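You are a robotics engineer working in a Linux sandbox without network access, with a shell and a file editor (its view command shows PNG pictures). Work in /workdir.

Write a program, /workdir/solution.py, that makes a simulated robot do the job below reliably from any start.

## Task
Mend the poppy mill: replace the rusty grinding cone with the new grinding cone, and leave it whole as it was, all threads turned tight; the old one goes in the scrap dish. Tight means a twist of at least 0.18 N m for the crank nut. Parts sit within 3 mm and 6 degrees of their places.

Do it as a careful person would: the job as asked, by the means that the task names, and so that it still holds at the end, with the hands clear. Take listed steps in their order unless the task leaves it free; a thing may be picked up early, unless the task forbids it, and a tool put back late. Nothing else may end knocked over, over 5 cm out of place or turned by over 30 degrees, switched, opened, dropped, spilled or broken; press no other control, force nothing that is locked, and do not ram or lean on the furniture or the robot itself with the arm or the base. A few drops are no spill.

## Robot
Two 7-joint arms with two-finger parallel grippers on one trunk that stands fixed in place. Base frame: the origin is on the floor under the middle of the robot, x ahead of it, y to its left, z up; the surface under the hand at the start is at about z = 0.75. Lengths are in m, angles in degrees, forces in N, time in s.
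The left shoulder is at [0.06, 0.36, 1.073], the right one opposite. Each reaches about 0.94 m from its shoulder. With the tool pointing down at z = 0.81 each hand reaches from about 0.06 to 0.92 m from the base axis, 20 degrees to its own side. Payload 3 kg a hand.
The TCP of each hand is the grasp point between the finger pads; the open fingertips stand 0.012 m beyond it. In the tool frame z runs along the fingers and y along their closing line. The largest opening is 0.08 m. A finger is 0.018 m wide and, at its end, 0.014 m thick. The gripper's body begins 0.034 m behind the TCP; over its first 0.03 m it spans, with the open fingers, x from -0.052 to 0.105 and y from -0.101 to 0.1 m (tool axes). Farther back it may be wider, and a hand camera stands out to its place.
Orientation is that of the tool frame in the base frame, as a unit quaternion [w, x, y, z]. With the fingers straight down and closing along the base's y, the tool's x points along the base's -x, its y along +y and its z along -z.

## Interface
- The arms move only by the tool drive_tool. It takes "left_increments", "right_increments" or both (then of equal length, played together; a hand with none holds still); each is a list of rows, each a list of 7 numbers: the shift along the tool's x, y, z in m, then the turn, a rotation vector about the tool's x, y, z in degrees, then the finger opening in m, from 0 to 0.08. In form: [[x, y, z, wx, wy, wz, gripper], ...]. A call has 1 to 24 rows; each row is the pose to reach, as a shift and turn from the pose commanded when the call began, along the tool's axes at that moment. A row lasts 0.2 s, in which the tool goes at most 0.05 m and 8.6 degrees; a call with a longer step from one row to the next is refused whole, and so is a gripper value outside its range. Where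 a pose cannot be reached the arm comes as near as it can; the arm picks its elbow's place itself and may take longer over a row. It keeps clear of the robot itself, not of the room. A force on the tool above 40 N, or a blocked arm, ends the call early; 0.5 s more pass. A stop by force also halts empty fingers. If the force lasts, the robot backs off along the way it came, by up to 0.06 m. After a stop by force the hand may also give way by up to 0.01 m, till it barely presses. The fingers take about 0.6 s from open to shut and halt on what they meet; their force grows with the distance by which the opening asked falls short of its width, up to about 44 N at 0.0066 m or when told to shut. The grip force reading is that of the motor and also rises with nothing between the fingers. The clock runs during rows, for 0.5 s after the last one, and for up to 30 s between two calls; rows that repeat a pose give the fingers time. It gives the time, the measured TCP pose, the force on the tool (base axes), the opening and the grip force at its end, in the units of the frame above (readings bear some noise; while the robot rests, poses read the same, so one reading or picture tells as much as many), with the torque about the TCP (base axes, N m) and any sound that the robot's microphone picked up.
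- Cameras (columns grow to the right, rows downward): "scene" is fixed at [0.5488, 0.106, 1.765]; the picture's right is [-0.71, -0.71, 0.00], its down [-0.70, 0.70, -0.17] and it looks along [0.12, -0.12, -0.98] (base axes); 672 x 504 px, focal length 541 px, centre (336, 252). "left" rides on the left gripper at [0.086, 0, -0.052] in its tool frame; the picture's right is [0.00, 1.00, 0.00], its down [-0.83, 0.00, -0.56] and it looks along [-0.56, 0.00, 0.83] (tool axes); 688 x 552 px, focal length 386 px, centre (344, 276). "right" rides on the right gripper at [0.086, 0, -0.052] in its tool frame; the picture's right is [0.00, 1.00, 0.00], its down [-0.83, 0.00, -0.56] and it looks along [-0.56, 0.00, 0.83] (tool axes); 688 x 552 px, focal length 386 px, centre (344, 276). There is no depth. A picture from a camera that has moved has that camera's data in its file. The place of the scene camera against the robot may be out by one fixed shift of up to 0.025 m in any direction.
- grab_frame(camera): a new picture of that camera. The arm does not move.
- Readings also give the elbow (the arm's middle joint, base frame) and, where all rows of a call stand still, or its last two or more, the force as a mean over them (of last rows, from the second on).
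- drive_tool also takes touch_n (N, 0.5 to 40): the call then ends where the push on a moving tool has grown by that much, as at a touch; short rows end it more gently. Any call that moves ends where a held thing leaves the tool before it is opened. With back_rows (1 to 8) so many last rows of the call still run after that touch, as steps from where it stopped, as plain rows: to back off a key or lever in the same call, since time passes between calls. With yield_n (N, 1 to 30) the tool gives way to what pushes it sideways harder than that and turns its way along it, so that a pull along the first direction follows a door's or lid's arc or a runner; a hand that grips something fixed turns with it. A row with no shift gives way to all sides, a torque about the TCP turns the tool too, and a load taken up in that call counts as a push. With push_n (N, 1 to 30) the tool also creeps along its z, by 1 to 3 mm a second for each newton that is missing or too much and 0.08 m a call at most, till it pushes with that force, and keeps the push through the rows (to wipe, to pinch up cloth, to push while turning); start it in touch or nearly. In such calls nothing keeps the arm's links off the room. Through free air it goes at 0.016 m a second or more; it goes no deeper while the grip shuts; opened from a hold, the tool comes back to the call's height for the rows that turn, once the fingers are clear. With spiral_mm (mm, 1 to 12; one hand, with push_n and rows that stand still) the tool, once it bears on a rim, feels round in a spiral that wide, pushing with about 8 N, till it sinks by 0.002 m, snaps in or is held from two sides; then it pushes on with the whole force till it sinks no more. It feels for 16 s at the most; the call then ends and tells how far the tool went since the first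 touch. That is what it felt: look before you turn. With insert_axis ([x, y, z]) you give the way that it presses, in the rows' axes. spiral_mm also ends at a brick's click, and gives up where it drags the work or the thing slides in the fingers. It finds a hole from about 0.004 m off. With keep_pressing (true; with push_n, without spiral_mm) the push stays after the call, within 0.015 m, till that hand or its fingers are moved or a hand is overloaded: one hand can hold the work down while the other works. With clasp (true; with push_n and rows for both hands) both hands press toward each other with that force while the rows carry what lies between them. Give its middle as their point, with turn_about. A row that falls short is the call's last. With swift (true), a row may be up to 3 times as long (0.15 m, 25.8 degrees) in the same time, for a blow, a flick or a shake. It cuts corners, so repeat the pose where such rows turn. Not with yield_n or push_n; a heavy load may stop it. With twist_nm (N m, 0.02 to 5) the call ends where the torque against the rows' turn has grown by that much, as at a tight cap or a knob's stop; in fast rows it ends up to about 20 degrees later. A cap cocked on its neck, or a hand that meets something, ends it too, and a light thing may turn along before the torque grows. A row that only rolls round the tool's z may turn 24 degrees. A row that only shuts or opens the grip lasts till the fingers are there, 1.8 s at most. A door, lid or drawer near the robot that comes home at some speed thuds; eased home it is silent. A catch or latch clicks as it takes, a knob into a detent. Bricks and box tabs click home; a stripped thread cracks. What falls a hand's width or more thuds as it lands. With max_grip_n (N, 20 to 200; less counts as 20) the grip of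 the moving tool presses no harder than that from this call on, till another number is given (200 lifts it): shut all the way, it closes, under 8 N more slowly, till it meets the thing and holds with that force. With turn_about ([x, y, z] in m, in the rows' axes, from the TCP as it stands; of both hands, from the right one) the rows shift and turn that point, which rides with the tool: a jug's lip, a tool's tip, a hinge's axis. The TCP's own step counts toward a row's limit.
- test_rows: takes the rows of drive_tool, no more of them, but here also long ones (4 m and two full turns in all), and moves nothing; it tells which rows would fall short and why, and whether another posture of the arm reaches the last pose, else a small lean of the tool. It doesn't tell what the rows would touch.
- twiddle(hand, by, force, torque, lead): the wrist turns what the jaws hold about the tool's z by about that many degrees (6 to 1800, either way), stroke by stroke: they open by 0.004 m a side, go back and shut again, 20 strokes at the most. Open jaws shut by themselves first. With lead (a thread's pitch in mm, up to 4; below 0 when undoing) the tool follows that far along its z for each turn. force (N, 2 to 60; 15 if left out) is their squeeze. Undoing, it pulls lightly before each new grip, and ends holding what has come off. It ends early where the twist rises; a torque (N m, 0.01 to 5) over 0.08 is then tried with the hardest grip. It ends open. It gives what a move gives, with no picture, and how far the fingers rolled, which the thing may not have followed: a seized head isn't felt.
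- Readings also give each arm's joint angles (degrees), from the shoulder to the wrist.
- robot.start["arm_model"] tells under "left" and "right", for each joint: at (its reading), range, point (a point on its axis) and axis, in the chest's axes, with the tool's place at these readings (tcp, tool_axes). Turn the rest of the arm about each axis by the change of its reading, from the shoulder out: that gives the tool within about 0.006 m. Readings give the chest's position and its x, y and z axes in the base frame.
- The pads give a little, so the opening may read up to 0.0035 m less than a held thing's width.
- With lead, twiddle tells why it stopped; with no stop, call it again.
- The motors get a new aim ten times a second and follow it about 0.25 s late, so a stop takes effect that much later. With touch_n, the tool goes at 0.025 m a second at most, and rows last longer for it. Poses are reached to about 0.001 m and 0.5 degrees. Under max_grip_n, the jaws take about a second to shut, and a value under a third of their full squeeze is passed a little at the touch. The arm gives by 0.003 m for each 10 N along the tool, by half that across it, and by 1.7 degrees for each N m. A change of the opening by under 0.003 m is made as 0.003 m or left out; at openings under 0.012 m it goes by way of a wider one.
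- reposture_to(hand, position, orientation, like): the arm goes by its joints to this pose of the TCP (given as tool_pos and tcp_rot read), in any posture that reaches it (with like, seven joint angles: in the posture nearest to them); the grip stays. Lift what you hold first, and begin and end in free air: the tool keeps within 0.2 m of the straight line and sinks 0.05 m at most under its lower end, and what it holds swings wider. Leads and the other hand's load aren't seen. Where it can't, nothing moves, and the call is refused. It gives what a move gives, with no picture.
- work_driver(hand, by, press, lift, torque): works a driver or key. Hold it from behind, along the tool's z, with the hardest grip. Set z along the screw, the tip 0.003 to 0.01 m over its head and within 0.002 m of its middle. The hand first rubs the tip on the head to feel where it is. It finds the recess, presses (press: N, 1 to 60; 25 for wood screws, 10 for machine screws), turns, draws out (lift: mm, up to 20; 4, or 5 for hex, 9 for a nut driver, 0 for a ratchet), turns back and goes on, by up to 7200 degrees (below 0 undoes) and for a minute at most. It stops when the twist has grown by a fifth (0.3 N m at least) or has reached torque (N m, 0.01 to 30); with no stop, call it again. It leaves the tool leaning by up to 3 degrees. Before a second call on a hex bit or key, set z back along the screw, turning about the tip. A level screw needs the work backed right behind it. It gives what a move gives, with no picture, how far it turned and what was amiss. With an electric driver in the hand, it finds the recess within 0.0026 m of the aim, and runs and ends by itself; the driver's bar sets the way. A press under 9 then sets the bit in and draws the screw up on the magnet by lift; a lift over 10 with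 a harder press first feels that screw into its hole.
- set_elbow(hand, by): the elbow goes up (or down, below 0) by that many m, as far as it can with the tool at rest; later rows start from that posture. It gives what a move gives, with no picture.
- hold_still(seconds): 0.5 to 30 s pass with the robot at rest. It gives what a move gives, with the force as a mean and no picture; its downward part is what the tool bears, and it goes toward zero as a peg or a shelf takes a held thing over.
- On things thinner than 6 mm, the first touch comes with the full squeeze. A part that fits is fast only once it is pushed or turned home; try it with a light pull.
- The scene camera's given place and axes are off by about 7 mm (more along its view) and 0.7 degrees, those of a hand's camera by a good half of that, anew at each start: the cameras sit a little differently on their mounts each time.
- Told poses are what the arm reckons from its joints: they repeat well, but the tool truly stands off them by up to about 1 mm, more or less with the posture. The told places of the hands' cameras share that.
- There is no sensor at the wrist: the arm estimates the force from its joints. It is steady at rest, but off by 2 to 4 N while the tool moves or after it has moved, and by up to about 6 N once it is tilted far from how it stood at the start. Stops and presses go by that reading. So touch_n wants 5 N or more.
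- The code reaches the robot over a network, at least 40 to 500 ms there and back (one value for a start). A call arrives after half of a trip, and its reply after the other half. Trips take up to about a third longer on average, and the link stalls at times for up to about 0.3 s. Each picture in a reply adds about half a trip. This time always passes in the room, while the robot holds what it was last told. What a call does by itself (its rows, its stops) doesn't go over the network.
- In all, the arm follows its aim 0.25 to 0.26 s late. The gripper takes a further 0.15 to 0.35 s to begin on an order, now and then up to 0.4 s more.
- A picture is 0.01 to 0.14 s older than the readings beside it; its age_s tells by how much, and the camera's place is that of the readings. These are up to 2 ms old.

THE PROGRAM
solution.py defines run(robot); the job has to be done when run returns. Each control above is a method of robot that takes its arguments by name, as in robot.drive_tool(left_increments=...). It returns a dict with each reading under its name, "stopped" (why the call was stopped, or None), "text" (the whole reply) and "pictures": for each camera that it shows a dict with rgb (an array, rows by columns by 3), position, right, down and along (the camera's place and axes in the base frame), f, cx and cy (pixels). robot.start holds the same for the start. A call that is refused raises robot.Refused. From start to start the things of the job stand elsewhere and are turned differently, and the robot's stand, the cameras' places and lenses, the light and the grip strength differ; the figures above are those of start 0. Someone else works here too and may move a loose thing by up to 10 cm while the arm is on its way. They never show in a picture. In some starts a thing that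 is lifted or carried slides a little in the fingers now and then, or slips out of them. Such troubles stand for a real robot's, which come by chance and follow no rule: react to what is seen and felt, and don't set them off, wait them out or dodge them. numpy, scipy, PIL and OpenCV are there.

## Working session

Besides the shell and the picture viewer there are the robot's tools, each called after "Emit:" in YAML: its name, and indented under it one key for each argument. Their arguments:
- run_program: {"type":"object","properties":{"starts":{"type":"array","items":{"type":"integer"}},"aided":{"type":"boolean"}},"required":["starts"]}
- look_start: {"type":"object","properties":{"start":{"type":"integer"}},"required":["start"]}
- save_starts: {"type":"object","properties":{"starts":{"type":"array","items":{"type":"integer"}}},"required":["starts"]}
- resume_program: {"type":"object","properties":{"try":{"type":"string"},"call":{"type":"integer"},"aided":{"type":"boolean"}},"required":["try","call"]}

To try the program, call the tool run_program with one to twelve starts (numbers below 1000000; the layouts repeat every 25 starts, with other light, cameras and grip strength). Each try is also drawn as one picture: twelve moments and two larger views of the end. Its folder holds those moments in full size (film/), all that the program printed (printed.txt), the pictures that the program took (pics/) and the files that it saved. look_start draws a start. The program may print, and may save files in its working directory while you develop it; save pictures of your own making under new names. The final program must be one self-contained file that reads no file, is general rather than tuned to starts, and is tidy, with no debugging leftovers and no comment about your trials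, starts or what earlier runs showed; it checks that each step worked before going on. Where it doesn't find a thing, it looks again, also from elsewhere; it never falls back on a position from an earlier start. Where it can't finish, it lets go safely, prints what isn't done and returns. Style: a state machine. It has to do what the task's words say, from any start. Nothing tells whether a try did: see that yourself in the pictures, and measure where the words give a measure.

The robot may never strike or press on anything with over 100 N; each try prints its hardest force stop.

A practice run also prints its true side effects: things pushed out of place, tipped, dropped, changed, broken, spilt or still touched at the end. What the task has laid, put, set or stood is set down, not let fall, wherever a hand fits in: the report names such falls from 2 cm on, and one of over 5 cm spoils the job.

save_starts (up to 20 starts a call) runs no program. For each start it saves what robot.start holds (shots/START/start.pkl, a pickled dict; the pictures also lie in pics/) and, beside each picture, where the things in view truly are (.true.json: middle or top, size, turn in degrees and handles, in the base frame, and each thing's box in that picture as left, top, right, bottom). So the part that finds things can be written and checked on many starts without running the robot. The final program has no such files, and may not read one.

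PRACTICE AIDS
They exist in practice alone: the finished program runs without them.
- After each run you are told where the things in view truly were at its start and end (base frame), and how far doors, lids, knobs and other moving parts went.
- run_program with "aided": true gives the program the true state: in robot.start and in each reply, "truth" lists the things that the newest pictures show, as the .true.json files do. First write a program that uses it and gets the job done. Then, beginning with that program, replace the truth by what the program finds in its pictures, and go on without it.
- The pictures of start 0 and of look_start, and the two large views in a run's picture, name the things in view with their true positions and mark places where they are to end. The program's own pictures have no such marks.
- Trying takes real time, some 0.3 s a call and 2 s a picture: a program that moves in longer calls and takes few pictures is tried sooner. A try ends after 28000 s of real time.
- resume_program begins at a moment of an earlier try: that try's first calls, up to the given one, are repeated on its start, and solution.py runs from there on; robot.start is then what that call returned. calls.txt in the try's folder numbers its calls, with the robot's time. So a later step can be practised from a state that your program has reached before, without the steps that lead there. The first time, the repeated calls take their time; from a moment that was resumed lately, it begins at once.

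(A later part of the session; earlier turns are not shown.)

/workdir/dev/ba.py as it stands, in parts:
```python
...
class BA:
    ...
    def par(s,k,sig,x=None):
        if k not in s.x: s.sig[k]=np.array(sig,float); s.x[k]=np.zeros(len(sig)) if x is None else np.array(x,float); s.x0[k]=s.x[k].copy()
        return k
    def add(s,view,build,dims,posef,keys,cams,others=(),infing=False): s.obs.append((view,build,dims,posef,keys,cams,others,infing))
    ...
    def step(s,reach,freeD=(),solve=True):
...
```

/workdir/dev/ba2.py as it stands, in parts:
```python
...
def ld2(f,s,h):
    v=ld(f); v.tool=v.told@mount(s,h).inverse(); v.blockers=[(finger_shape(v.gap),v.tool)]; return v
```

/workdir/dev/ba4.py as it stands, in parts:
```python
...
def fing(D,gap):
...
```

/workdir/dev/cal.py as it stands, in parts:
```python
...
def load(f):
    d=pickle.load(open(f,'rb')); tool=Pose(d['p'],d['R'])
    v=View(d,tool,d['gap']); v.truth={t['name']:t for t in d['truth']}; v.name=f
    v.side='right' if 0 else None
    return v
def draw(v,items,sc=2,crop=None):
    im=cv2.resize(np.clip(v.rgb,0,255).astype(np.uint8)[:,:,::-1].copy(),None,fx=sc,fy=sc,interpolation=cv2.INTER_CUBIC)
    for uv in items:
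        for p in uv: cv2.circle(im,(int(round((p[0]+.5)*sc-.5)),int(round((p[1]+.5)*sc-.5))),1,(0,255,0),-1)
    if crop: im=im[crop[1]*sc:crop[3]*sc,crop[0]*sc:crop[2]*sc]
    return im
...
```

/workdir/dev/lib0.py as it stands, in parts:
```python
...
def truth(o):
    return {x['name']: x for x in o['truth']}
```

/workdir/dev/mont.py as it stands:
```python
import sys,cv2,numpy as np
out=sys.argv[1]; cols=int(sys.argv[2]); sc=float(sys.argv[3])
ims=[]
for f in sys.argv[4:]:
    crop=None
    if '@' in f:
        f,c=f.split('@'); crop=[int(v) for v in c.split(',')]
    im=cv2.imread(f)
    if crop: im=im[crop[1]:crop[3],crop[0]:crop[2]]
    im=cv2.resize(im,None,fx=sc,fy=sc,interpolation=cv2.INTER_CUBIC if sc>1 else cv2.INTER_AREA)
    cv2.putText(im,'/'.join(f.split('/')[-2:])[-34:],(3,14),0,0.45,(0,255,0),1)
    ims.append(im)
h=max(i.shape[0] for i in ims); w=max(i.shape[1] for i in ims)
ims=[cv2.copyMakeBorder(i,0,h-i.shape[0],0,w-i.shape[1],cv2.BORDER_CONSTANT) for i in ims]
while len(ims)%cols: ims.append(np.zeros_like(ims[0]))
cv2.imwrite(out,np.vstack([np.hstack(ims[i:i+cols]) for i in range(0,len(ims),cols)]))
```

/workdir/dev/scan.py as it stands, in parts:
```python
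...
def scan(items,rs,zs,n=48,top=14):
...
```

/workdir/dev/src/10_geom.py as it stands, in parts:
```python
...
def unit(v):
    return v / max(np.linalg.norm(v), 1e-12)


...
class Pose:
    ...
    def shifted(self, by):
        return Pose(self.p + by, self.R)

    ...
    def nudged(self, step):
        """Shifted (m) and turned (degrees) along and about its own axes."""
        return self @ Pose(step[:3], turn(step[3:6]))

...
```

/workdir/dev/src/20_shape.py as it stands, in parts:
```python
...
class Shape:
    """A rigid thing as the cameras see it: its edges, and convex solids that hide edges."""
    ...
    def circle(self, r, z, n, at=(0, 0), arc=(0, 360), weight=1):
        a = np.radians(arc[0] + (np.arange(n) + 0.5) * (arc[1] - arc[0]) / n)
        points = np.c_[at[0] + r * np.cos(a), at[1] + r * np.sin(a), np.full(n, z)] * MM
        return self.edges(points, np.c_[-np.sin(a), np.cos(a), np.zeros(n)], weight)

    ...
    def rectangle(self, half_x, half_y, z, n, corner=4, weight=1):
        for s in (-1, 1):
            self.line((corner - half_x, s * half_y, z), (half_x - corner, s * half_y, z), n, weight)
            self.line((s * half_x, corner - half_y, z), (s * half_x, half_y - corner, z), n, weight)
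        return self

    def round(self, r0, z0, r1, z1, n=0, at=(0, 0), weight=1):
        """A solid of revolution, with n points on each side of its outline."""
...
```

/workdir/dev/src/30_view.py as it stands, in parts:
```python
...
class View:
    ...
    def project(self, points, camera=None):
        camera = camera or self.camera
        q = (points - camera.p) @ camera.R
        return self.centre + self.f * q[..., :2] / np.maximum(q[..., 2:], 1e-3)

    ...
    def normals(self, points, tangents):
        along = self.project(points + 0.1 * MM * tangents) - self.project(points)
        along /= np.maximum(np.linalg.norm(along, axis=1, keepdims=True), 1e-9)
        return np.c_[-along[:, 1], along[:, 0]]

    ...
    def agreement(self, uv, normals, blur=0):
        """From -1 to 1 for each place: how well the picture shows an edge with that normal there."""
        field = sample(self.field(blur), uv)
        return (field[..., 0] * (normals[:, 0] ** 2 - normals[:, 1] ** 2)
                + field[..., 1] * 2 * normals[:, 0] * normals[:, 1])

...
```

View /workdir/dev/m1.png

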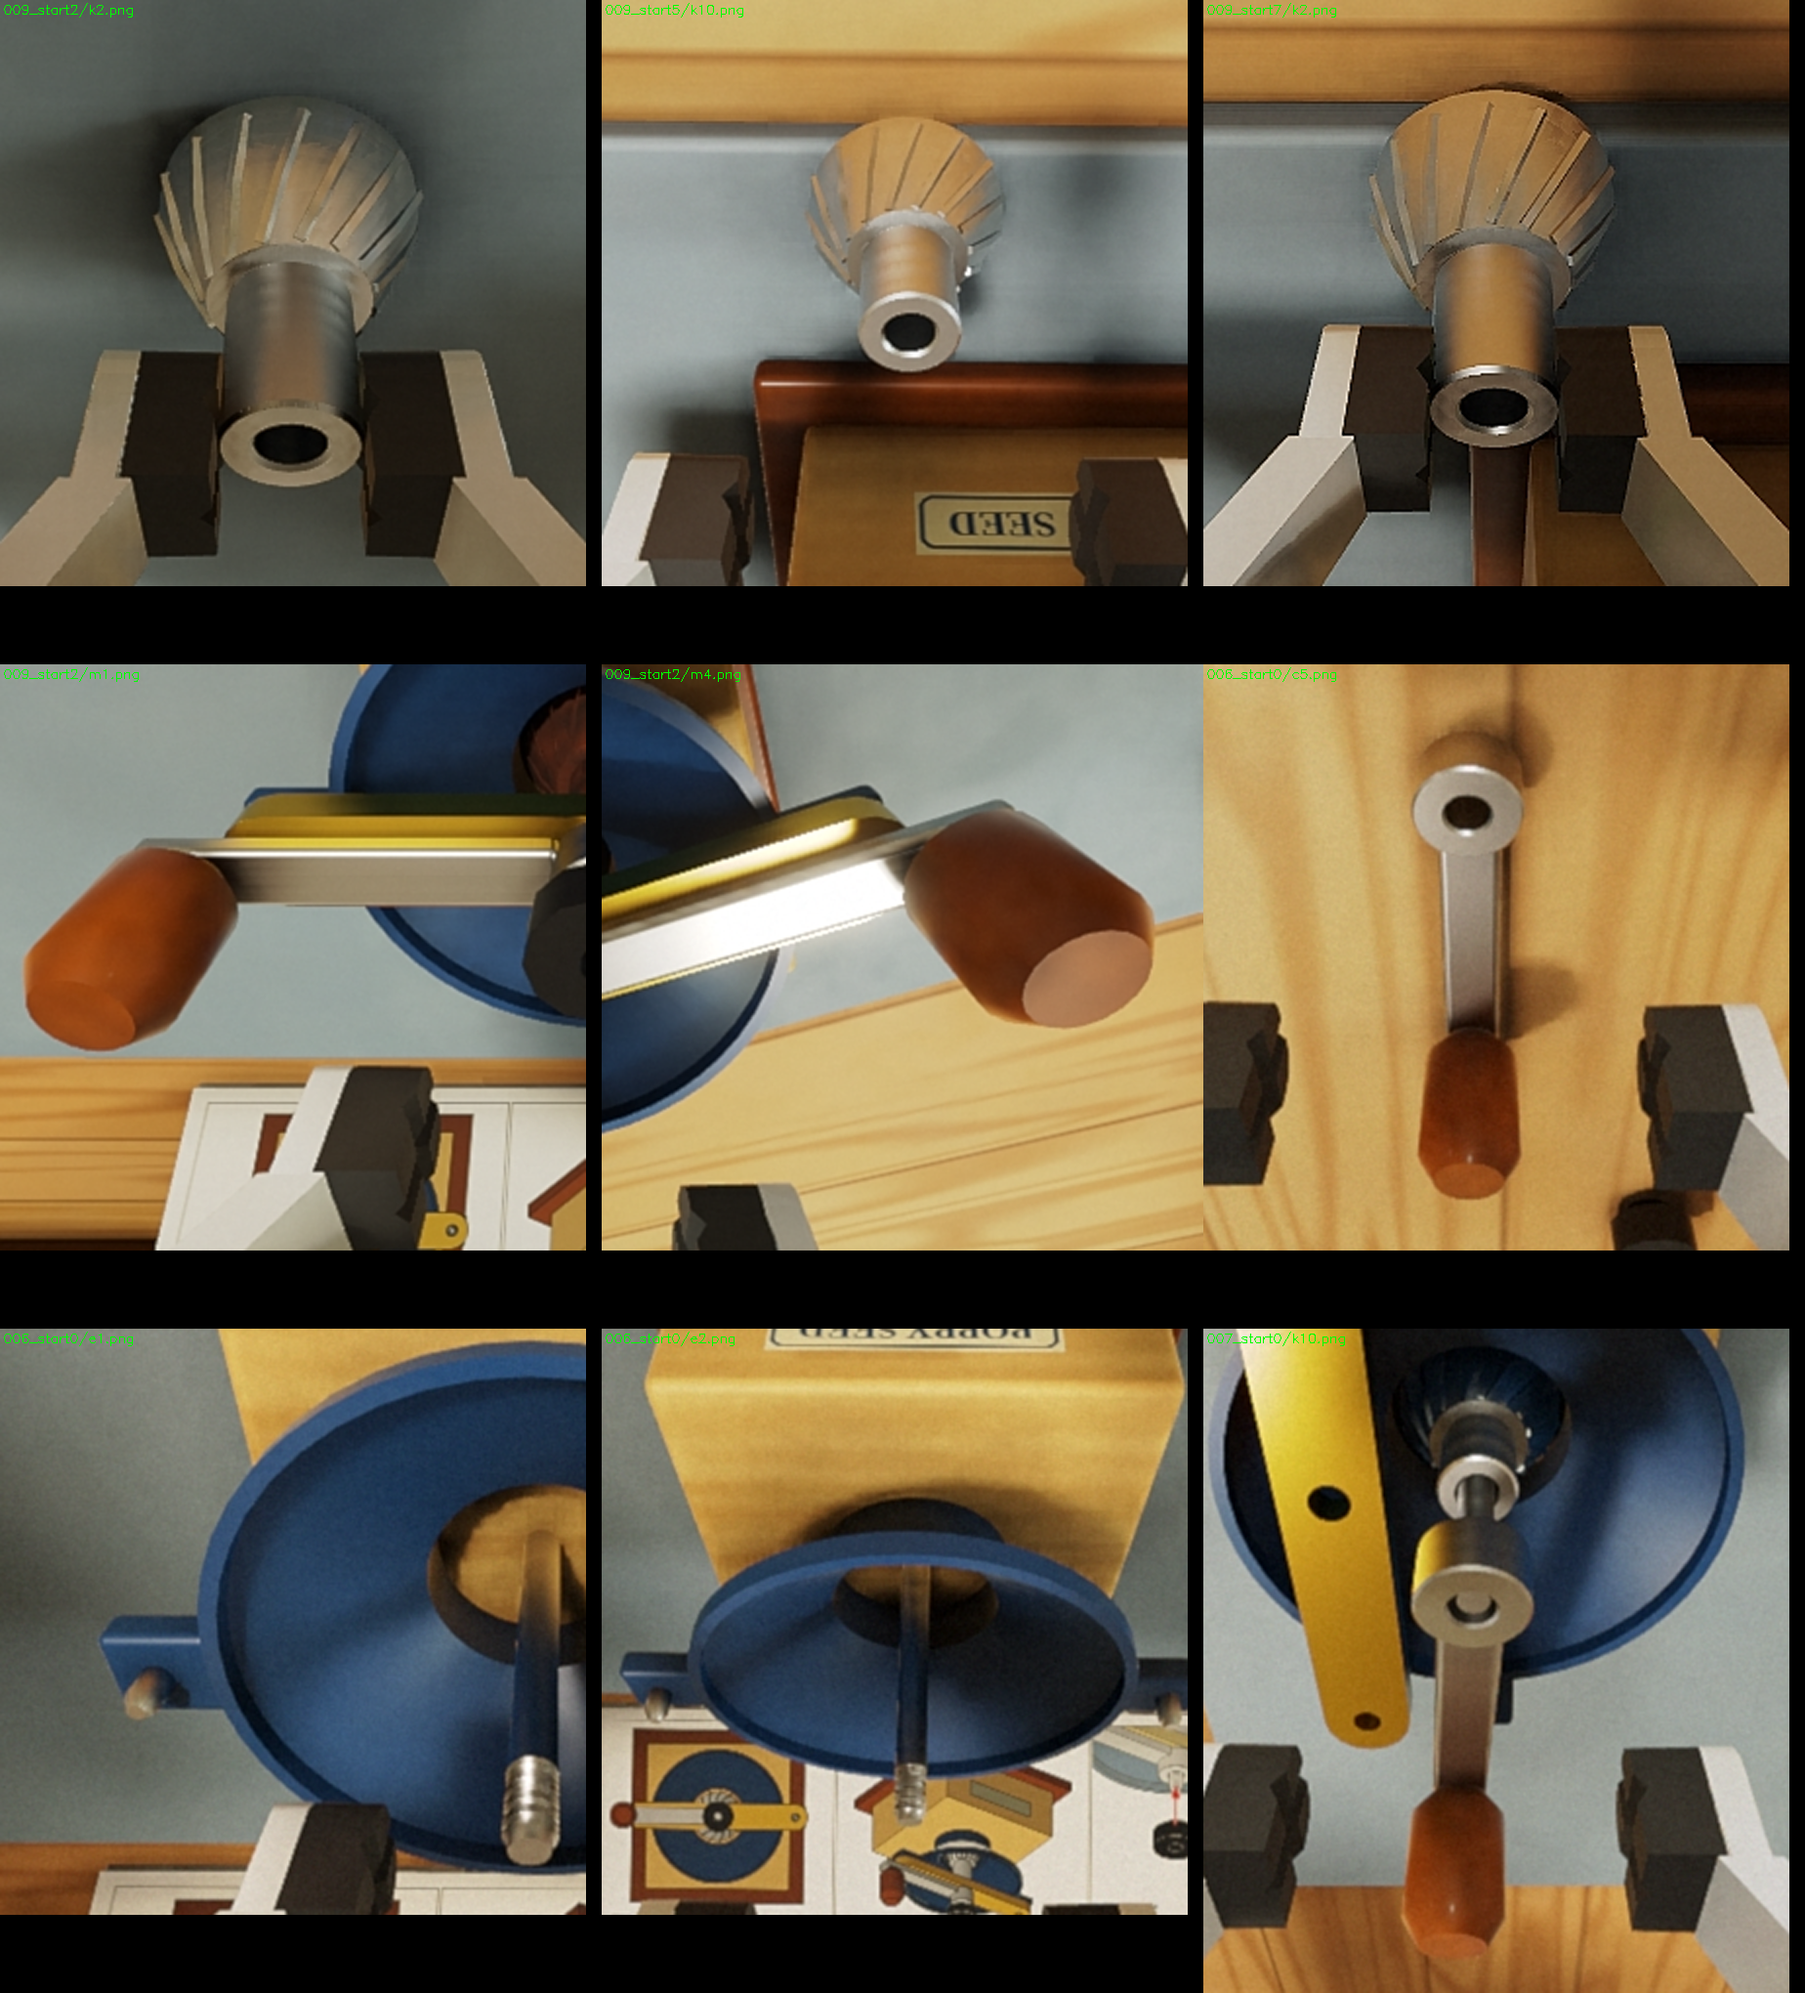

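```bash
cd /workdir/dev; cat > ba5.py <<'E'
from ba4 import *
from scan import scan
Dn,X=pickle.load(open('ba4.pkl','rb')); D.update(Dn)
def coarse(views):
    g=np.array([[x,y,z] for x in np.arange(-11,11.1,.5) for y in np.arange(-11,11.1,.5) for z in np.arange(-15,15.1,1.5)])*MM
    sc=0
    for v in views:
        sh=fing(D,v.gap); P=v.tool(sh.points); N=v.normals(P,sh.tangents@v.tool.R.T)
        q=((P-v.told.p)@v.told.R)[None]-g[:,None]
        uv=v.centre+v.f*q[...,:2]/q[...,2:]
        sc=sc+np.concatenate([v.agreement(uv[i:i+30000],N,1.0).mean(1) for i in range(0,len(uv),30000)])
    return g[sc.argmax()],sc.max()/len(views)
D.update(cr=9,ch=4.6,ct=44,cs=12,cz=22,cb=21,cbz=0.5,cn=9)
def cone(D):
    s=Shape()
    s.circle(D['cr'],D['ct'],32).circle(D['ch'],D['ct'],20).round(D['cn'],D['cz'],D['cn'],D['ct']-1,10)
    s.circle(D['cs'],D['cz'],24).circle(D['cb'],D['cbz'],40).round(D['cb'],D['cbz'],D['cs'],D['cz']-.01)
    return s
if __name__=='__main__':
    B=BA(); items=[]; allv=[]
    C='cr ch cs cz cb cbz cn'.split()
    for s in [1,2,3,5,6,7,8,9,10,19,20]:
        h='left' if s in(6,7,10,20) else 'right'
        vs=[ld2(f'../runs/009_start{s}/{n}.pkl',s,h) for n in('k0','k10','k2')]
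        c,sc=coarse(vs[:2]); print(s,c*1e3,round(sc,2),X['cam',s][:3]*1e3)
        ck=B.par(('cam',s),[.005]*3+[.3]*3); B.x[ck][:3]=c
        t=vs[1].truth['grinding cone']['centre']; m=vec(*t[:2],.762)
        mk=B.par(('c',s),[.001,.001,.001,.05,.05,.001]); m2=B.par(('c2',s),[.001,.001,.0003,.5,.5,.001])
        for i,v in enumerate(vs):
            vk=B.par(('v',s,i),[.0003]*3+[.03]*3); ks=[mk,vk]+[m2]*(i==2)
            def pf(x,m=m,ks=ks):
                p=Pose(m)
                for k in ks: p=p.nudged(x[k])
                return p
            B.add(v,cone,C,pf,ks,[ck]); allv.append((v,pf))
            B.add(v,lambda D,g=v.gap:fing(D,g),[],lambda x,v=v:v.tool,[],[ck],infing=True)
    for r,fd in[(6,[]),(6,[]),(5,[]),(4,C),(3,C),(3,C),(2,C),(2,C)]: B.step(r,fd)
    print({k:round(float(D[k]),2) for k in C})
    for k in B.x:
        if k[0]=='c': print(k,B.x[k][:3]*1e3,B.x['c2',k[1]]*([1e3]*3+[1]*3),B.x['cam',k[1]]*([1e3]*3+[1]*3))
    scan([(v,pf(B.x)) for v,pf in allv[1::3]+allv[2::3]],np.arange(2,25,.2),np.arange(-2,48,.2),top=10)
    ims=[draw(v,[t[1] for t in B.stats if t[0] is v],sc=2,crop=(220,170,470,500)) for v,_ in allv[1:2]+allv[2:3]+allv[4:6]+allv[10:12]+allv[16:18]]
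    cv2.imwrite('m1.png',np.vstack([np.hstack(ims[i:i+4]) for i in range(0,8,4)]))
    pickle.dump((D,B.x),open('ba5.pkl','wb'))
E
time python3 ba5.py
```

```text
1 [-7.5  2.5  9. ] 0.86 [-6.81  2.72  9.61]
2 [-2.  -2.5  3. ] 0.86 [ 2.57  1.34 -3.77]
3 [3. 2. 6.] 0.87 [1.81 2.15 5.74]
5 [-3.5  2.5 -4.5] 0.84 [-3.97  2.2  -3.9 ]
6 [ 0.   7.5 -3. ] 0.89 [-0.22  7.74 -2.11]
7 [-1.5 -1.5 -4.5] 0.84 [-0.87 -2.07 -4.6 ]
8 [1. 3. 6.] 0.91 [  2.15  -0.34 -11.64]
9 [ 2.  -3.5  1.5] 0.92 [-3.07  1.27  3.51]
10 [ 2.5 -0.5 -3. ] 0.88 [ 2.19 -0.01 -2.94]
19 [3.  5.5 4.5] 0.84 [  6.74   1.16 -12.05]
20 [ 0.5 -1.5 -4.5] 0.86 [-0.14 -1.22 -4.53]
reach 6 inl 0.509 mad 0.98
reach 6 inl 0.762 mad 0.4
reach 5 inl 0.821 mad 0.34
reach 4 inl 0.852 mad 0.31
reach 3 inl 0.879 mad 0.26
reach 3 inl 0.893 mad 0.25
reach 2 inl 0.906 mad 0.23
reach 2 inl 0.906 mad 0.22
{'cr': 9.03, 'ch': 4.44, 'cs': 11.99, 'cz': 22.65, 'cb': 21.01, 'cbz': 0.88, 'cn': 8.97}
('c', 1) [ 0.25  0.62 -0.66] [ 0.35  0.22  0.14  0.06 -0.21 -0.  ] [-7.91  2.07  9.49 -0.25  0.16 -0.01]
('c', 2) [ 0.15 -0.23 -0.48] [0.22 0.37 0.07 0.04 0.08 0.  ] [-1.82 -1.71  3.73  0.13 -0.04 -0.  ]
('c', 3) [-0.69 -0.92 -0.79] [0.06 0.78 0.07 0.   0.53 0.  ] [ 2.89  1.84  6.16 -0.15 -0.07 -0.03]
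('c', 5) [-0.37 -0.28 -0.15] [-0.18 -0.13  0.05 -0.11 -0.03 -0.  ] [-3.68  2.45 -3.62 -0.15 -0.18 -0.52]
('c', 6) [ 0.28 -0.72  0.09] [-1.    0.04  0.02 -0.05  0.08 -0.  ] [-0.12  7.8  -2.01 -0.07 -0.12 -0.43]
('c', 7) [-0.42 -0.44  0.07] [-0.22  0.81  0.15 -0.01  0.03  0.  ] [-1.2  -1.77 -4.78 -0.05 -0.07 -0.12]
('c', 8) [0.11 0.45 0.06] [ 0.37  1.01  0.1   0.   -0.18 -0.  ] [ 0.32  2.8   5.93  0.01  0.38 -0.11]
('c', 9) [ 0.29  0.04 -0.45] [ 0.79  0.08  0.11 -0.12  0.22  0.  ] [ 1.77 -3.1   1.13  0.34 -0.07 -0.19]
('c', 10) [ 0.08 -0.31 -0.78] [ 0.23 -0.14  0.08 -0.16  0.11 -0.  ] [ 2.38 -0.47 -3.01 -0.08  0.22  0.16]
('c', 19) [ 0.2   0.38 -0.17] [-0.11  0.11  0.21 -0.05 -0.09 -0.  ] [3.25 5.75 3.96 0.25 0.01 0.03]
('c', 20) [-0.38 -0.38 -0.23] [-0.24  0.11  0.02 -0.17  0.03  0.  ] [ 0.12 -1.21 -4.29  0.01  0.43  0.28]
[(4.4, 43.8, 0.96), (8.2, 44.6, 0.87), (9.0, 43.8, 0.75), (5.4, 44.6, 0.74), (6.6, 46.0, 0.56), (6.4, 42.0, 0.47), (7.0, 43.4, 0.47), (7.8, 42.8, 0.44), (21.0, 1.2, 0.41), (11.8, 22.4, 0.38)]
real	0m16.513s
user	0m15.164s
sys	0m1.854s
```

View /workdir/dev/m1.png

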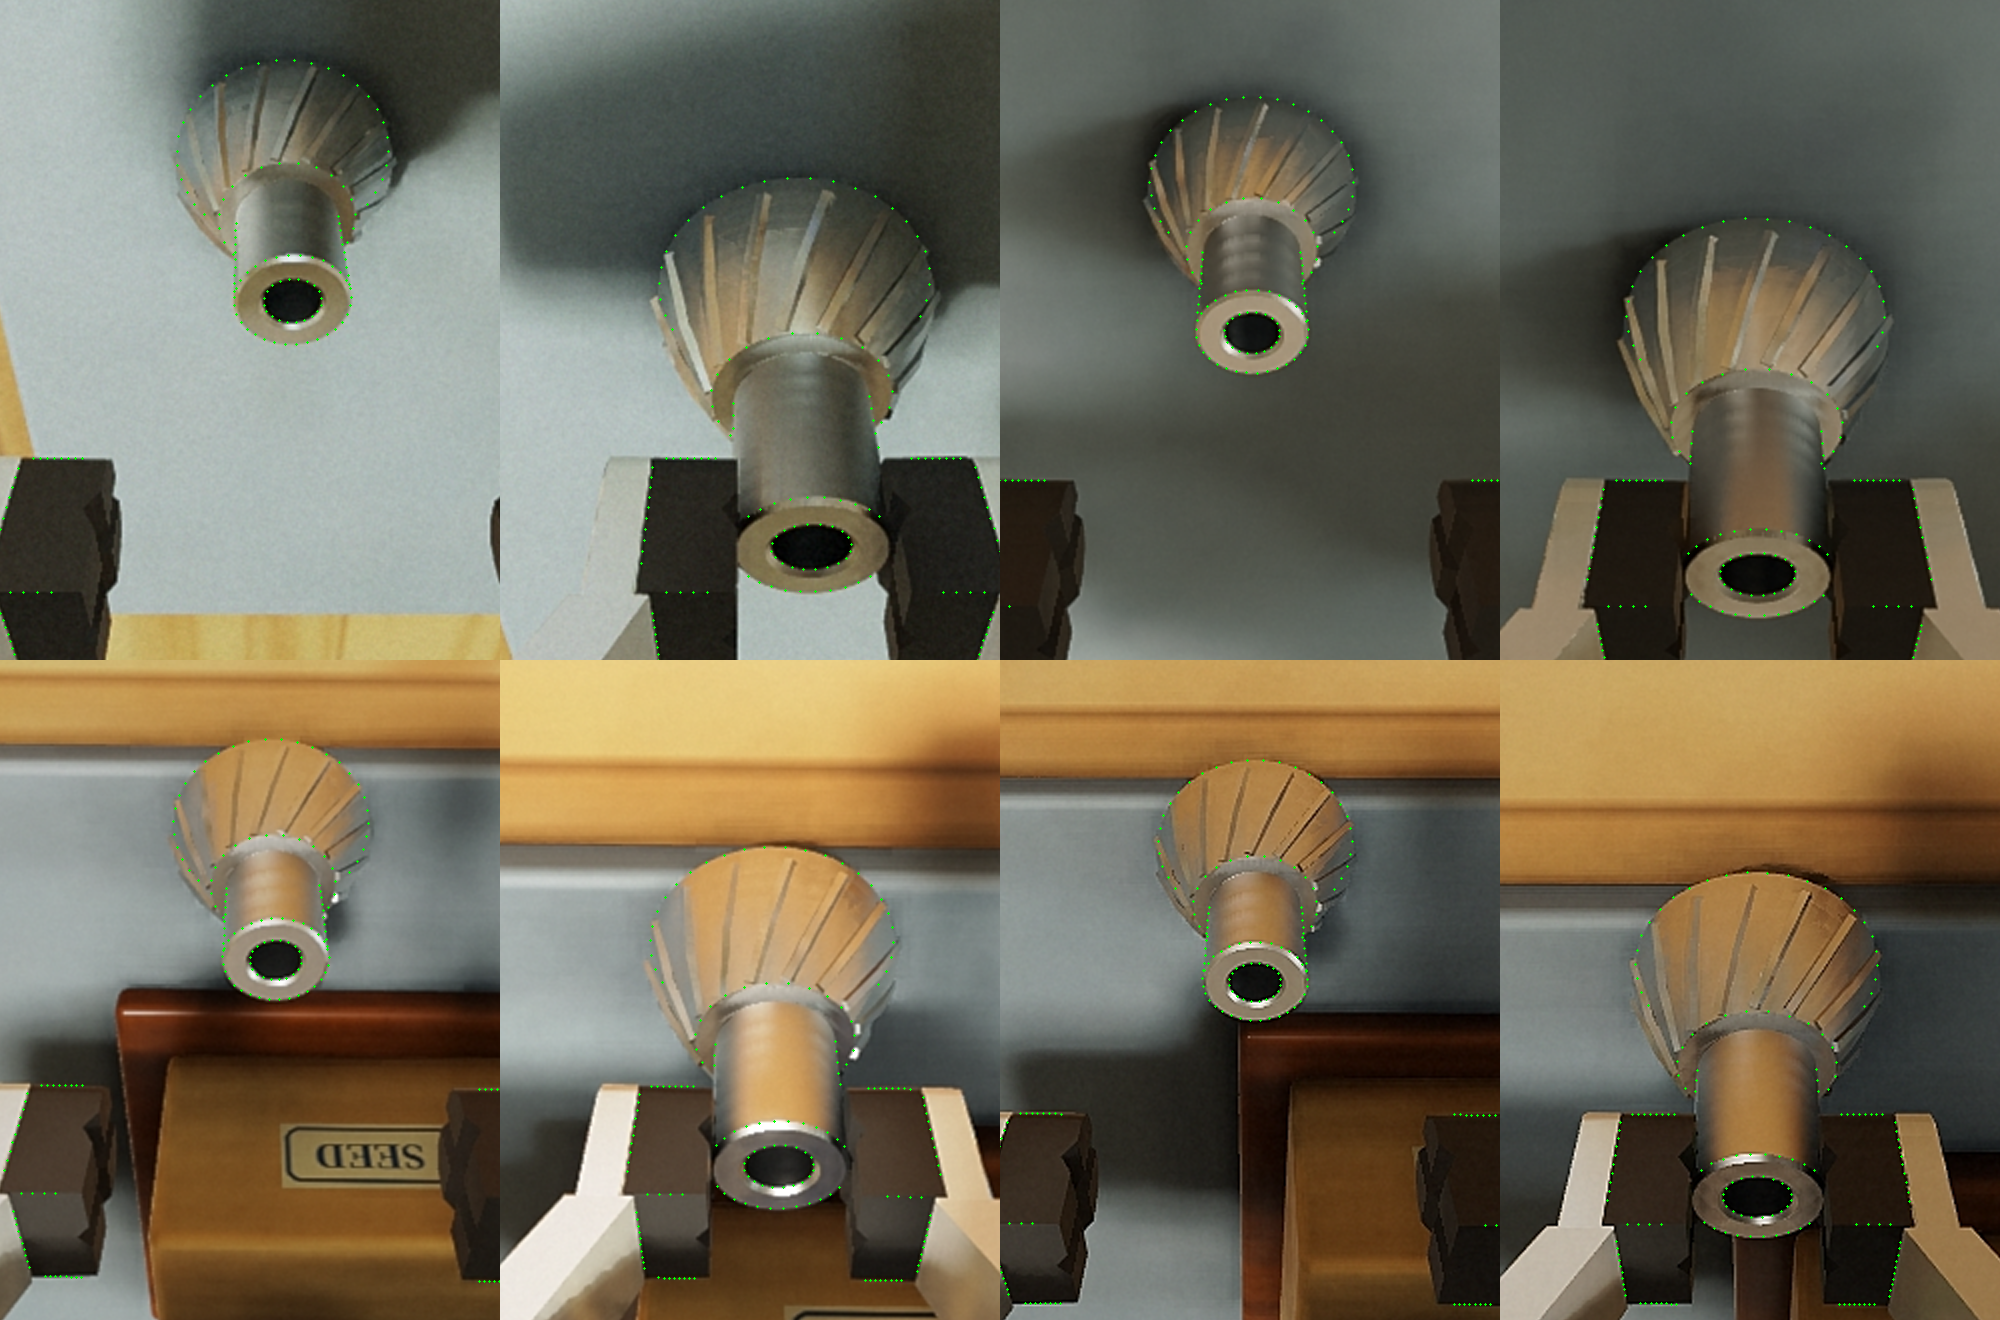

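```bash
cd /workdir/dev; cat > ba6.py <<'E'
from ba5 import *
Dn,X=pickle.load(open('ba4.pkl','rb'))
def base(D):
    s=Shape()
    s.circle(D['ro'],D['zr'],60).circle(D['ri'],D['zr'],60).circle(D['rl'],D['zl'],60)
    s.rectangle(D['bx'],D['by'],D['bz'],10,8).rectangle(D['kx'],D['ky'],D['kz'],10,8)
    s.round(57.5,99.5,57.5,104.5).round(26,72,57,99).box((-60,-60,10),(60,60,57.5)).box((-10,-76,97),(10,76,104.5))
    return s
B=BA(); ck=B.par('cam',[.005]*3+[.4]*3); mk=B.par('mill',[.001]*3+[.05,.05,.1])
V={n:ld2(f'../runs/{n}.pkl',0,'left') for n in '005_start0/n3 005_start0/n4 005_start0/c0 005_start0/c1 005_start0/c2 005_start0/c3 006_start0/c4 006_start0/c5 006_start0/b0 006_start0/b1 006_start0/b3 006_start0/b5 006_start0/r0 006_start0/r3 006_start0/e0 006_start0/e1 006_start0/e2 007_start0/k4 007_start0/k10 006_start0/r5'.split()}
V={k.split('/')[1]:v for k,v in V.items()}
c,sc=coarse([V['c0'],V['e0']]); B.x[ck][:3]=c; print(c,sc)
m=vec(.765,.02,.762); PF={}
for n in 'n3 c0 c1 c3 b0 b1 r0 e0 e1 e2 k4'.split():
    v=V[n]; vk=B.par(('v',n),[.0003]*3+[.03]*3); PF[n]=lambda x,vk=vk:Pose(m).nudged(x[mk]).nudged(x[vk])
    B.add(v,base,[],PF[n],[mk,vk],[ck])
    B.add(v,lambda D,g=v.gap:fing(D,g),[],lambda x,v=v:v.tool,[],[ck],infing=True)
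for r in(8,6,4,3,2): B.step(r)
print(B.x['cam']*([1e3]*3+[1]*3),B.x['mill']*([1e3]*3+[1]*3))
for v in V.values(): v.camera=v.told.nudged(B.x['cam'])
pickle.dump(B.x,open('ba6.pkl','wb'))
P=lambda ns,off=(0,0,0):[(V[n],PF[n](B.x).shifted(vec(*off)*MM)) for n in ns.split()]
print('empty'); scan(P('e0 e1 e2'),np.arange(1,7,.1),np.arange(120,145,.2),top=6); scan(P('e0 e1 e2'),np.arange(15,60,.2),np.arange(55,104,.2),top=8)
print('pin'); scan(P('e0 e1 e2 r0 k4',(0,67,0))+P('e0 e1 e2 r0 k4',(0,-67,0)),np.arange(1,6,.1),np.arange(102,118,.2),top=5)
print('hub'); scan(P('n3 c0 c1'),np.arange(2,14,.1),np.arange(110,135,.2),top=8)
print('bridge hole'); scan(P('c3 b0 b1'),np.arange(2,8,.1),np.arange(110,118,.2),top=4)
items=[]
for s in [2,4,5,6,7,10,20,9]:
    for i in range(5):
        v=ld(f'../runs/009_start{s}/m{i}.pkl'); v.camera=v.told.nudged(X['cam',s])
        items.append((v,Pose(vec(*v.truth['poppy mill']['centre'][:2],.762)).nudged(X['mill',s]).nudged(X['v',s,i])))
print('nut'); scan(items,np.arange(2,16,.1),np.arange(110,146,.2),top=8)
for d in(82,83,84,85,86): print('knob',d); scan([(v,p.shifted(vec(0,-d,0)*MM)) for v,p in items],np.arange(5,14,.2),np.arange(118,160,.4),top=5)
def linescan(items,p0,ax,u,us,w,ws,top=5):
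    acc=np.zeros((len(ws),len(us)))
    for v,pose in items:
        t=np.outer(np.linspace(0,1,16),ax)+p0
        N=v.normals(pose((t+vec(*u)*us.mean()+vec(*w)*ws.mean())*MM),np.tile(unit(vec(*ax)),(16,1))@pose.R.T)
        Pn=(t[None,None]+ws[:,None,None,None]*vec(*w)+us[None,:,None,None]*vec(*u)).reshape(-1,16,3)*MM
        acc+=v.agreement(v.project(pose(Pn)),N).mean(1).reshape(acc.shape)
    from scipy.ndimage import maximum_filter
    acc/=len(items); pk=sorted(np.argwhere(acc==maximum_filter(acc,5)),key=lambda p:-acc[tuple(p)])[:top]
    print([(float(round(us[i],1)),float(round(ws[j],1)),float(round(acc[j,i],2))) for j,i in pk])
print('arm'); linescan(items,vec(0,-25,0),vec(0,-40,0),(1,0,0),np.arange(-12,12,.1),(0,0,1),np.arange(104,130,.2),12)
print('lug'); linescan(P('e0 e1 e2 r0 k4'),vec(0,60,0),vec(0,14,0),(1,0,0),np.arange(-14,14,.1),(0,0,1),np.arange(92,108,.2),6)
linescan(P('e0 e1 e2 r0 k4 c3'),vec(-6,0,0),vec(12,0,0),(0,1,0),np.arange(70,82,.1),(0,0,1),np.arange(92,108,.2),4)
E
time python3 ba6.py
```

```text
[ 0.   -0.   -0.01] 0.8805713169147307
reach 8 inl 0.34 mad 1.47
reach 6 inl 0.612 mad 0.66
reach 4 inl 0.81 mad 0.32
reach 3 inl 0.862 mad 0.2
reach 2 inl 0.886 mad 0.15
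[ 3.67 -1.51 -5.23 -0.24 -0.49 -0.22] [-0.25 -0.04 -0.44 -0.01  0.06  0.12]
empty
[(2.7, 140.0, 0.65), (4.0, 126.2, 0.34), (1.9, 124.2, 0.3), (1.7, 136.8, 0.26), (1.0, 136.0, 0.25), (1.0, 139.8, 0.22)]
[(54.8, 103.8, 0.84), (23.4, 75.6, 0.82), (54.2, 101.0, 0.8), (57.4, 98.0, 0.79), (57.8, 103.8, 0.75), (58.4, 101.2, 0.71), (58.2, 100.0, 0.67), (19.8, 66.4, 0.41)]
pin
[(1.2, 113.6, 0.43), (5.9, 107.8, 0.4), (3.6, 105.6, 0.35), (3.0, 107.8, 0.24), (3.1, 111.6, 0.24)]
hub
[(11.0, 127.0, 0.78), (5.4, 127.8, 0.47), (3.8, 126.8, 0.25), (4.2, 128.0, 0.24), (3.3, 117.0, 0.21), (2.0, 132.0, 0.21), (2.0, 132.6, 0.2), (2.0, 131.0, 0.2)]
bridge hole
[(5.0, 113.8, 0.37), (2.0, 113.6, 0.08), (3.9, 117.2, 0.06), (3.2, 110.8, 0.0)]
nut
[(4.5, 143.8, 0.87), (13.5, 143.8, 0.81), (2.4, 141.2, 0.67), (13.9, 134.0, 0.52), (12.1, 130.8, 0.44), (12.2, 129.0, 0.37), (9.6, 138.4, 0.33), (5.2, 120.8, 0.28)]
knob 82
[(7.8, 156.0, 0.68), (12.0, 149.6, 0.39), (12.0, 126.8, 0.33), (11.4, 126.0, 0.33), (12.0, 142.4, 0.27)]
knob 83
[(8.0, 155.6, 0.52), (11.8, 147.6, 0.34), (11.4, 125.2, 0.3), (10.2, 124.0, 0.3), (11.6, 138.8, 0.24)]
knob 84
[(7.4, 155.2, 0.37), (10.4, 123.2, 0.27), (11.4, 147.6, 0.27), (7.8, 120.8, 0.23), (11.2, 138.4, 0.17)]
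knob 85
[(7.0, 154.8, 0.28), (5.8, 155.6, 0.27), (9.8, 122.0, 0.24), (8.6, 120.8, 0.23), (11.8, 124.0, 0.21)]
knob 86
[(5.2, 155.2, 0.23), (7.6, 154.0, 0.21), (8.0, 119.6, 0.2), (12.8, 151.2, 0.19), (12.8, 124.0, 0.19)]
arm
[(7.2, 118.2, 0.88), (11.0, 114.4, 0.86), (-5.2, 119.8, 0.84), (-7.5, 116.6, 0.84), (-7.0, 119.6, 0.84), (-6.7, 118.0, 0.83), (5.5, 120.2, 0.83), (9.9, 116.0, 0.81), (-11.1, 114.2, 0.81), (-6.5, 121.0, 0.81), (-10.5, 112.8, 0.81), (6.0, 120.8, 0.78)]
lug
[(-8.4, 98.2, 0.99), (-7.5, 102.6, 0.89), (-5.5, 102.4, 0.78), (10.4, 102.4, 0.76), (-13.7, 106.0, 0.69), (-14.0, 106.4, 0.69)]
[(76.4, 102.6, 0.94), (81.0, 95.2, 0.54), (81.3, 99.4, 0.14), (81.9, 98.4, 0.13)]
real	0m26.682s
user	0m24.531s
sys	0m1.742s
```

```bash
cd /workdir/dev; python3 - <<'E'
import pickle,numpy as np,json
st=pickle.load(open('../shots/0/start.pkl','rb'))
print([k for k in st])
for h in('left','right'):
    m=st['arm_model'][h]
    print(h,{k:v for k,v in m.items()} if h=='left' else [j['range'] for j in m['joints']])
out=[]
for s in range(25):
    T={}
    for c in('scene','left','right'):
        import glob
        for f in glob.glob(f'../shots/{s}/pics/*{c}.true.json'):
            d=json.load(open(f)); d=d if isinstance(d,list) else d.get('things',d)
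            for t in d: T[t['name']]=t
    m=np.array(T['poppy mill']['centre']); c=T.get('grinding cone')
    out.append(f"{s}:{m[:2].round(3).tolist()}{(np.array(c['centre'])-m)[:2].round(3).tolist() if c else None}")
print(' '.join(out))
E
grep -h "allow" ../runs/008_start0/*.txt | head -3; head -c 1500 ../runs/009_start4/calls.txt; cat ../runs/009_start1/printed.txt | tail -22 | cut -c1-330
```

```text
['stopped', 'text', 'clock', 'left_tool_pos', 'left_tcp_rot', 'left_contact_force', 'left_wrist_torque', 'left_finger_gap', 'left_grasp_force', 'left_joint angles', 'left_elbow', 'right_tool_pos', 'right_tcp_rot', 'right_contact_force', 'right_wrist_torque', 'right_finger_gap', 'right_grasp_force', 'right_joint angles', 'right_elbow', 'chest position', 'chest axes', 'pictures', 'arm_model']
left {'at': [2.95, -11.4, 5.26, 132.81, 1.2, 58.57, 7.47], 'range': [[-164.0, 164.0], [-99.0, 99.0], [-164.0, 164.0], [6.0, 174.0], [-164.0, 164.0], [-33.0, 179.0], [-209.0, 119.0]], 'point': [[0.06, 0.36, 0.0], [0.06, 0.36, 0.0], [-0.0024, 0.3632, 0.3098], [0.0776, 0.3515, 0.326], [0.4449, 0.3016, 0.196], [0.4449, 0.3016, 0.196], [0.5321, 0.2902, 0.089]], 'axis': [[0.0, 0.0, -1.0], [0.0514, 0.9987, 0.0], [0.1974, -0.0102, -0.9803], [0.141, 0.9898, 0.0181], [-0.8459, 0.1109, 0.5217], [0.1302, 0.9915, 0.0002], [0.0003, -0.0003, 1.0]], 'slides': [False, False, False, False, False, False, False], 'tcp': [0.5321, 0.2902, -0.011], 'tool_axes': [[-1.0, 0.0002, 0.0003], [0.0002, 1.0, 0.0003], [-0.0003, 0.0003, -1.0]]}
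1 2.2 s drive_tool
2 2.4 s grab_frame
3 5.6 s drive_tool
4 5.8 s grab_frame
5 6.9 s drive_tool
6 7.1 s grab_frame
7 8.7 s drive_tool
8 8.9 s grab_frame
9 11.4 s drive_tool
10 11.6 s grab_frame
11 14.0 s drive_tool
12 14.2 s grab_frame
13 16.7 s drive_tool
14 18.2 s drive_tool
15 18.4 s grab_frame
16 23.2 s drive_tool
17 24.5 s drive_tool
18 24.7 s grab_frame
19 27.2 s drive_tool
20 29.1 s drive_tool
21 29.3 s grab_frame
22 30.9 s drive_tool
23 31.1 s grab_frame
24 34.1 s drive_tool
25 34.3 s grab_frame
26 35.9 s drive_tool
27 36.0 s grab_frame
28 37.6 s drive_tool
29 38.9 s drive_tool
30 40.0 s drive_tool
31 40.2 s grab_frame
32 40.5 s grab_frame
        grinding cone ([0.695, -0.246, 0.784], -116.0, 0)
        scrap dish None
[6.7] m0: p[ 0.7054 -0.0816  0.9907] e[0. 0. 0.] dp[ 0.4 -1.6  0.7] de[0. 0. 0.] f[-1.3  1.2 -0.3] t[-0.19 -0.2   0.34] gap 0.045 gf 0.0 q4,7 85.6,26.2  
[9.0] m1: p[ 0.7655 -0.0802  0.9454] e[0. 0. 0.] dp[ 0.5 -0.2  0.4] de[0. 0. 0.] f[-0.6  0.   0.9] t[-0.09  0.07  0.07] gap 0.045 gf 0.0 q4,7 67.1,24.4  
[16.5] m4: p[ 0.7648 -0.0796  0.9454] e[  -0.1    0.1 -121.9] dp[0. 0. 0.] de[0. 0. 0.] f[-1.3 -0.2 -0.8] t[-0.12 -0.05 -0.03] gap 0.045 gf 0.1 q4,7 62.6,118.7  ['right hand out of reach, approached as far as the arm can: row 2 (row 2: joint 7 at its end (1 is at the shoulder); short by 0.0 m and 18.0 degrees)']
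        grinding cone ([0.695, -0.246, 0.784], -116.0, 0)
        scrap dish ([0.71, 0.125, 0.771], -90.0, 0)
        grinding cone ([0.695, -0.246, 0.784], -116.0, 0)
        grinding cone ([0.695, -0.246, 0.784], -116.0, 0)
[30.9] at cone: p[ 0.6953 -0.2467  0.8101] e[ -0.1  -0.2 -90. ] dp[ 0.3 -0.7  0.6] de[-0.2  0.1 -0. ] f[-2.2  0.8 -0.4] t[-0.14 -0.15  0.09] gap 0.045 gf 0.1 q4,7 98.9,61.4  
[33.0] grip: p[ 0.6953 -0.2465  0.8102] e[ -0.1  -0.2 -90. ] dp[ 0.3 -0.5  0.7] de[-0.2  0.1 -0. ] f[-2.   1.  -0.5] t[-0.16 -0.11  0.09] gap 0.0164 gf 27.2 q4,7 98.9,61.5  
        grinding cone ([0.696, -0.246, 0.784], -113.0, 0)
[35.7] lift: p[ 0.6951 -0.2463  0.9598] e[ -0.1  -0.2 -90. ] dp[ 0.1 -0.3 -0.2] de[-0.2  0.1 -0. ] f[ 0.   0.8 -0.5] t[-0.05  0.01  0.23] gap 0.0164 gf 27.2 q4,7 98.2,63.2  
        grinding cone ([0.695, -0.246, 0.934], -113.0, 0)
[39.1] carry: p[ 0.5158 -0.081   0.9591] e[ 0.  -0.1 -0.1] dp[ 0.8 -1.  -0.9] de[ 0.  -0.1 -0.1] f[-0.7  0.6 -1.2] t[-0.11 -0.15 -0.01] gap 0.0161 gf 25.9 q4,7 123.1,-11.2  
        grinding cone ([0.516, -0.08, 0.928], -23.0, 0)
[41.2] low: p[ 0.5158 -0.0806  0.8089] e[ 0.1 -0.1 -0.2] dp[ 0.8 -0.6 -1.1] de[ 0.1 -0.1 -0.2] f[-1.4  2.4 -0.7] t[-0.44 -0.19  0.12] gap 0.0161 gf 26.3 q4,7 123.3,-15.0  
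        grinding cone ([0.516, -0.08, 0.778], -23.0, 0)
[43.3] down: p[ 0.5155 -0.0803  0.8027] e[ 0.1  0.  -0.2] dp[ 0.5 -0.3  0. ] de[ 0.1 -0.  -0.2] f[0.  0.  0.5] t[-0.21 -0.12  0.12] gap 0.0161 gf 26.0 q4,7 123.0,-15.0 stopped in row 4 (right hand): the force on the tool changed by as much as was asked; the commanded pose now lies on the row's line, as far along as the tool got 
        grinding cone ([0.516, -0.08, 0.772], -23.0, 0)
        scrap dish ([0.71, 0.125, 0.771], -90.0, 0)Traceback (most recent call last):
  File "<stdin>", line 6, in <module>
KeyError: 'joints'
```

```bash
cd /workdir/dev; python3 - <<'E'
import pickle,numpy as np,json,glob
st=pickle.load(open('../shots/0/start.pkl','rb'))
m=st['arm_model']['right']; print(m['range'][6],m['axis'][6],m['point'][0])
out=[]
for s in range(25):
    T={}
    for f in glob.glob(f'../shots/{s}/**/*.true.json',recursive=True):
        d=json.load(open(f)); d=d if isinstance(d,list) else d.get('things',d)
        for t in d: T[t['name']]=t
    m=np.array(T['poppy mill']['centre']); c=T.get('grinding cone')
    out.append(f"{s}:{m[:2].round(3).tolist()}{((np.array(c['centre'])-m)[:2]*1e3).round().astype(int).tolist() if c else None}")
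print(' '.join(out))
E
grep -rh -m2 "allow\|test_rows" ../runs/003_start0/printed.txt ../runs/004_start0/printed.txt | cut -c1-600; cd ..; python3 dev/mont.py dev/m1.png 4 0.7 runs/009_start{1,3,4,5,6,7,8,9,10,19,20,2}/s0.png
```

```text
[-209.0, 119.0] [0.0001, -0.0004, -1.0] [0.06, -0.36, 0.0]
right joints allow a turn about the tool's z of: [90.0, -240.0]
dict_keys(['stopped', 'text', 'clock', 'left_tool_pos', 'left_tcp_rot', 'left_contact_force', 'left_wrist_torque', 'left_finger_gap', 'left_grasp_force', 'left_joint angles', 'left_elbow', 'right_tool_pos', 'right_tcp_rot', 'right_contact_force', 'right_wrist_torque', 'right_finger_gap', 'right_grasp_force', 'right_joint angles', 'right_elbow', 'right hand out of reach, approached as far as the arm can', "right joints allow a turn about the tool's z of", 'chest position', 'chest axes', 'truth', 'pictures']) dict_keys([])
   >> left joints allow a turn about the tool's z of: [250.0, -100.0]Traceback (most recent call last):
  File "<stdin>", line 10, in <module>
KeyError: 'poppy mill'
```

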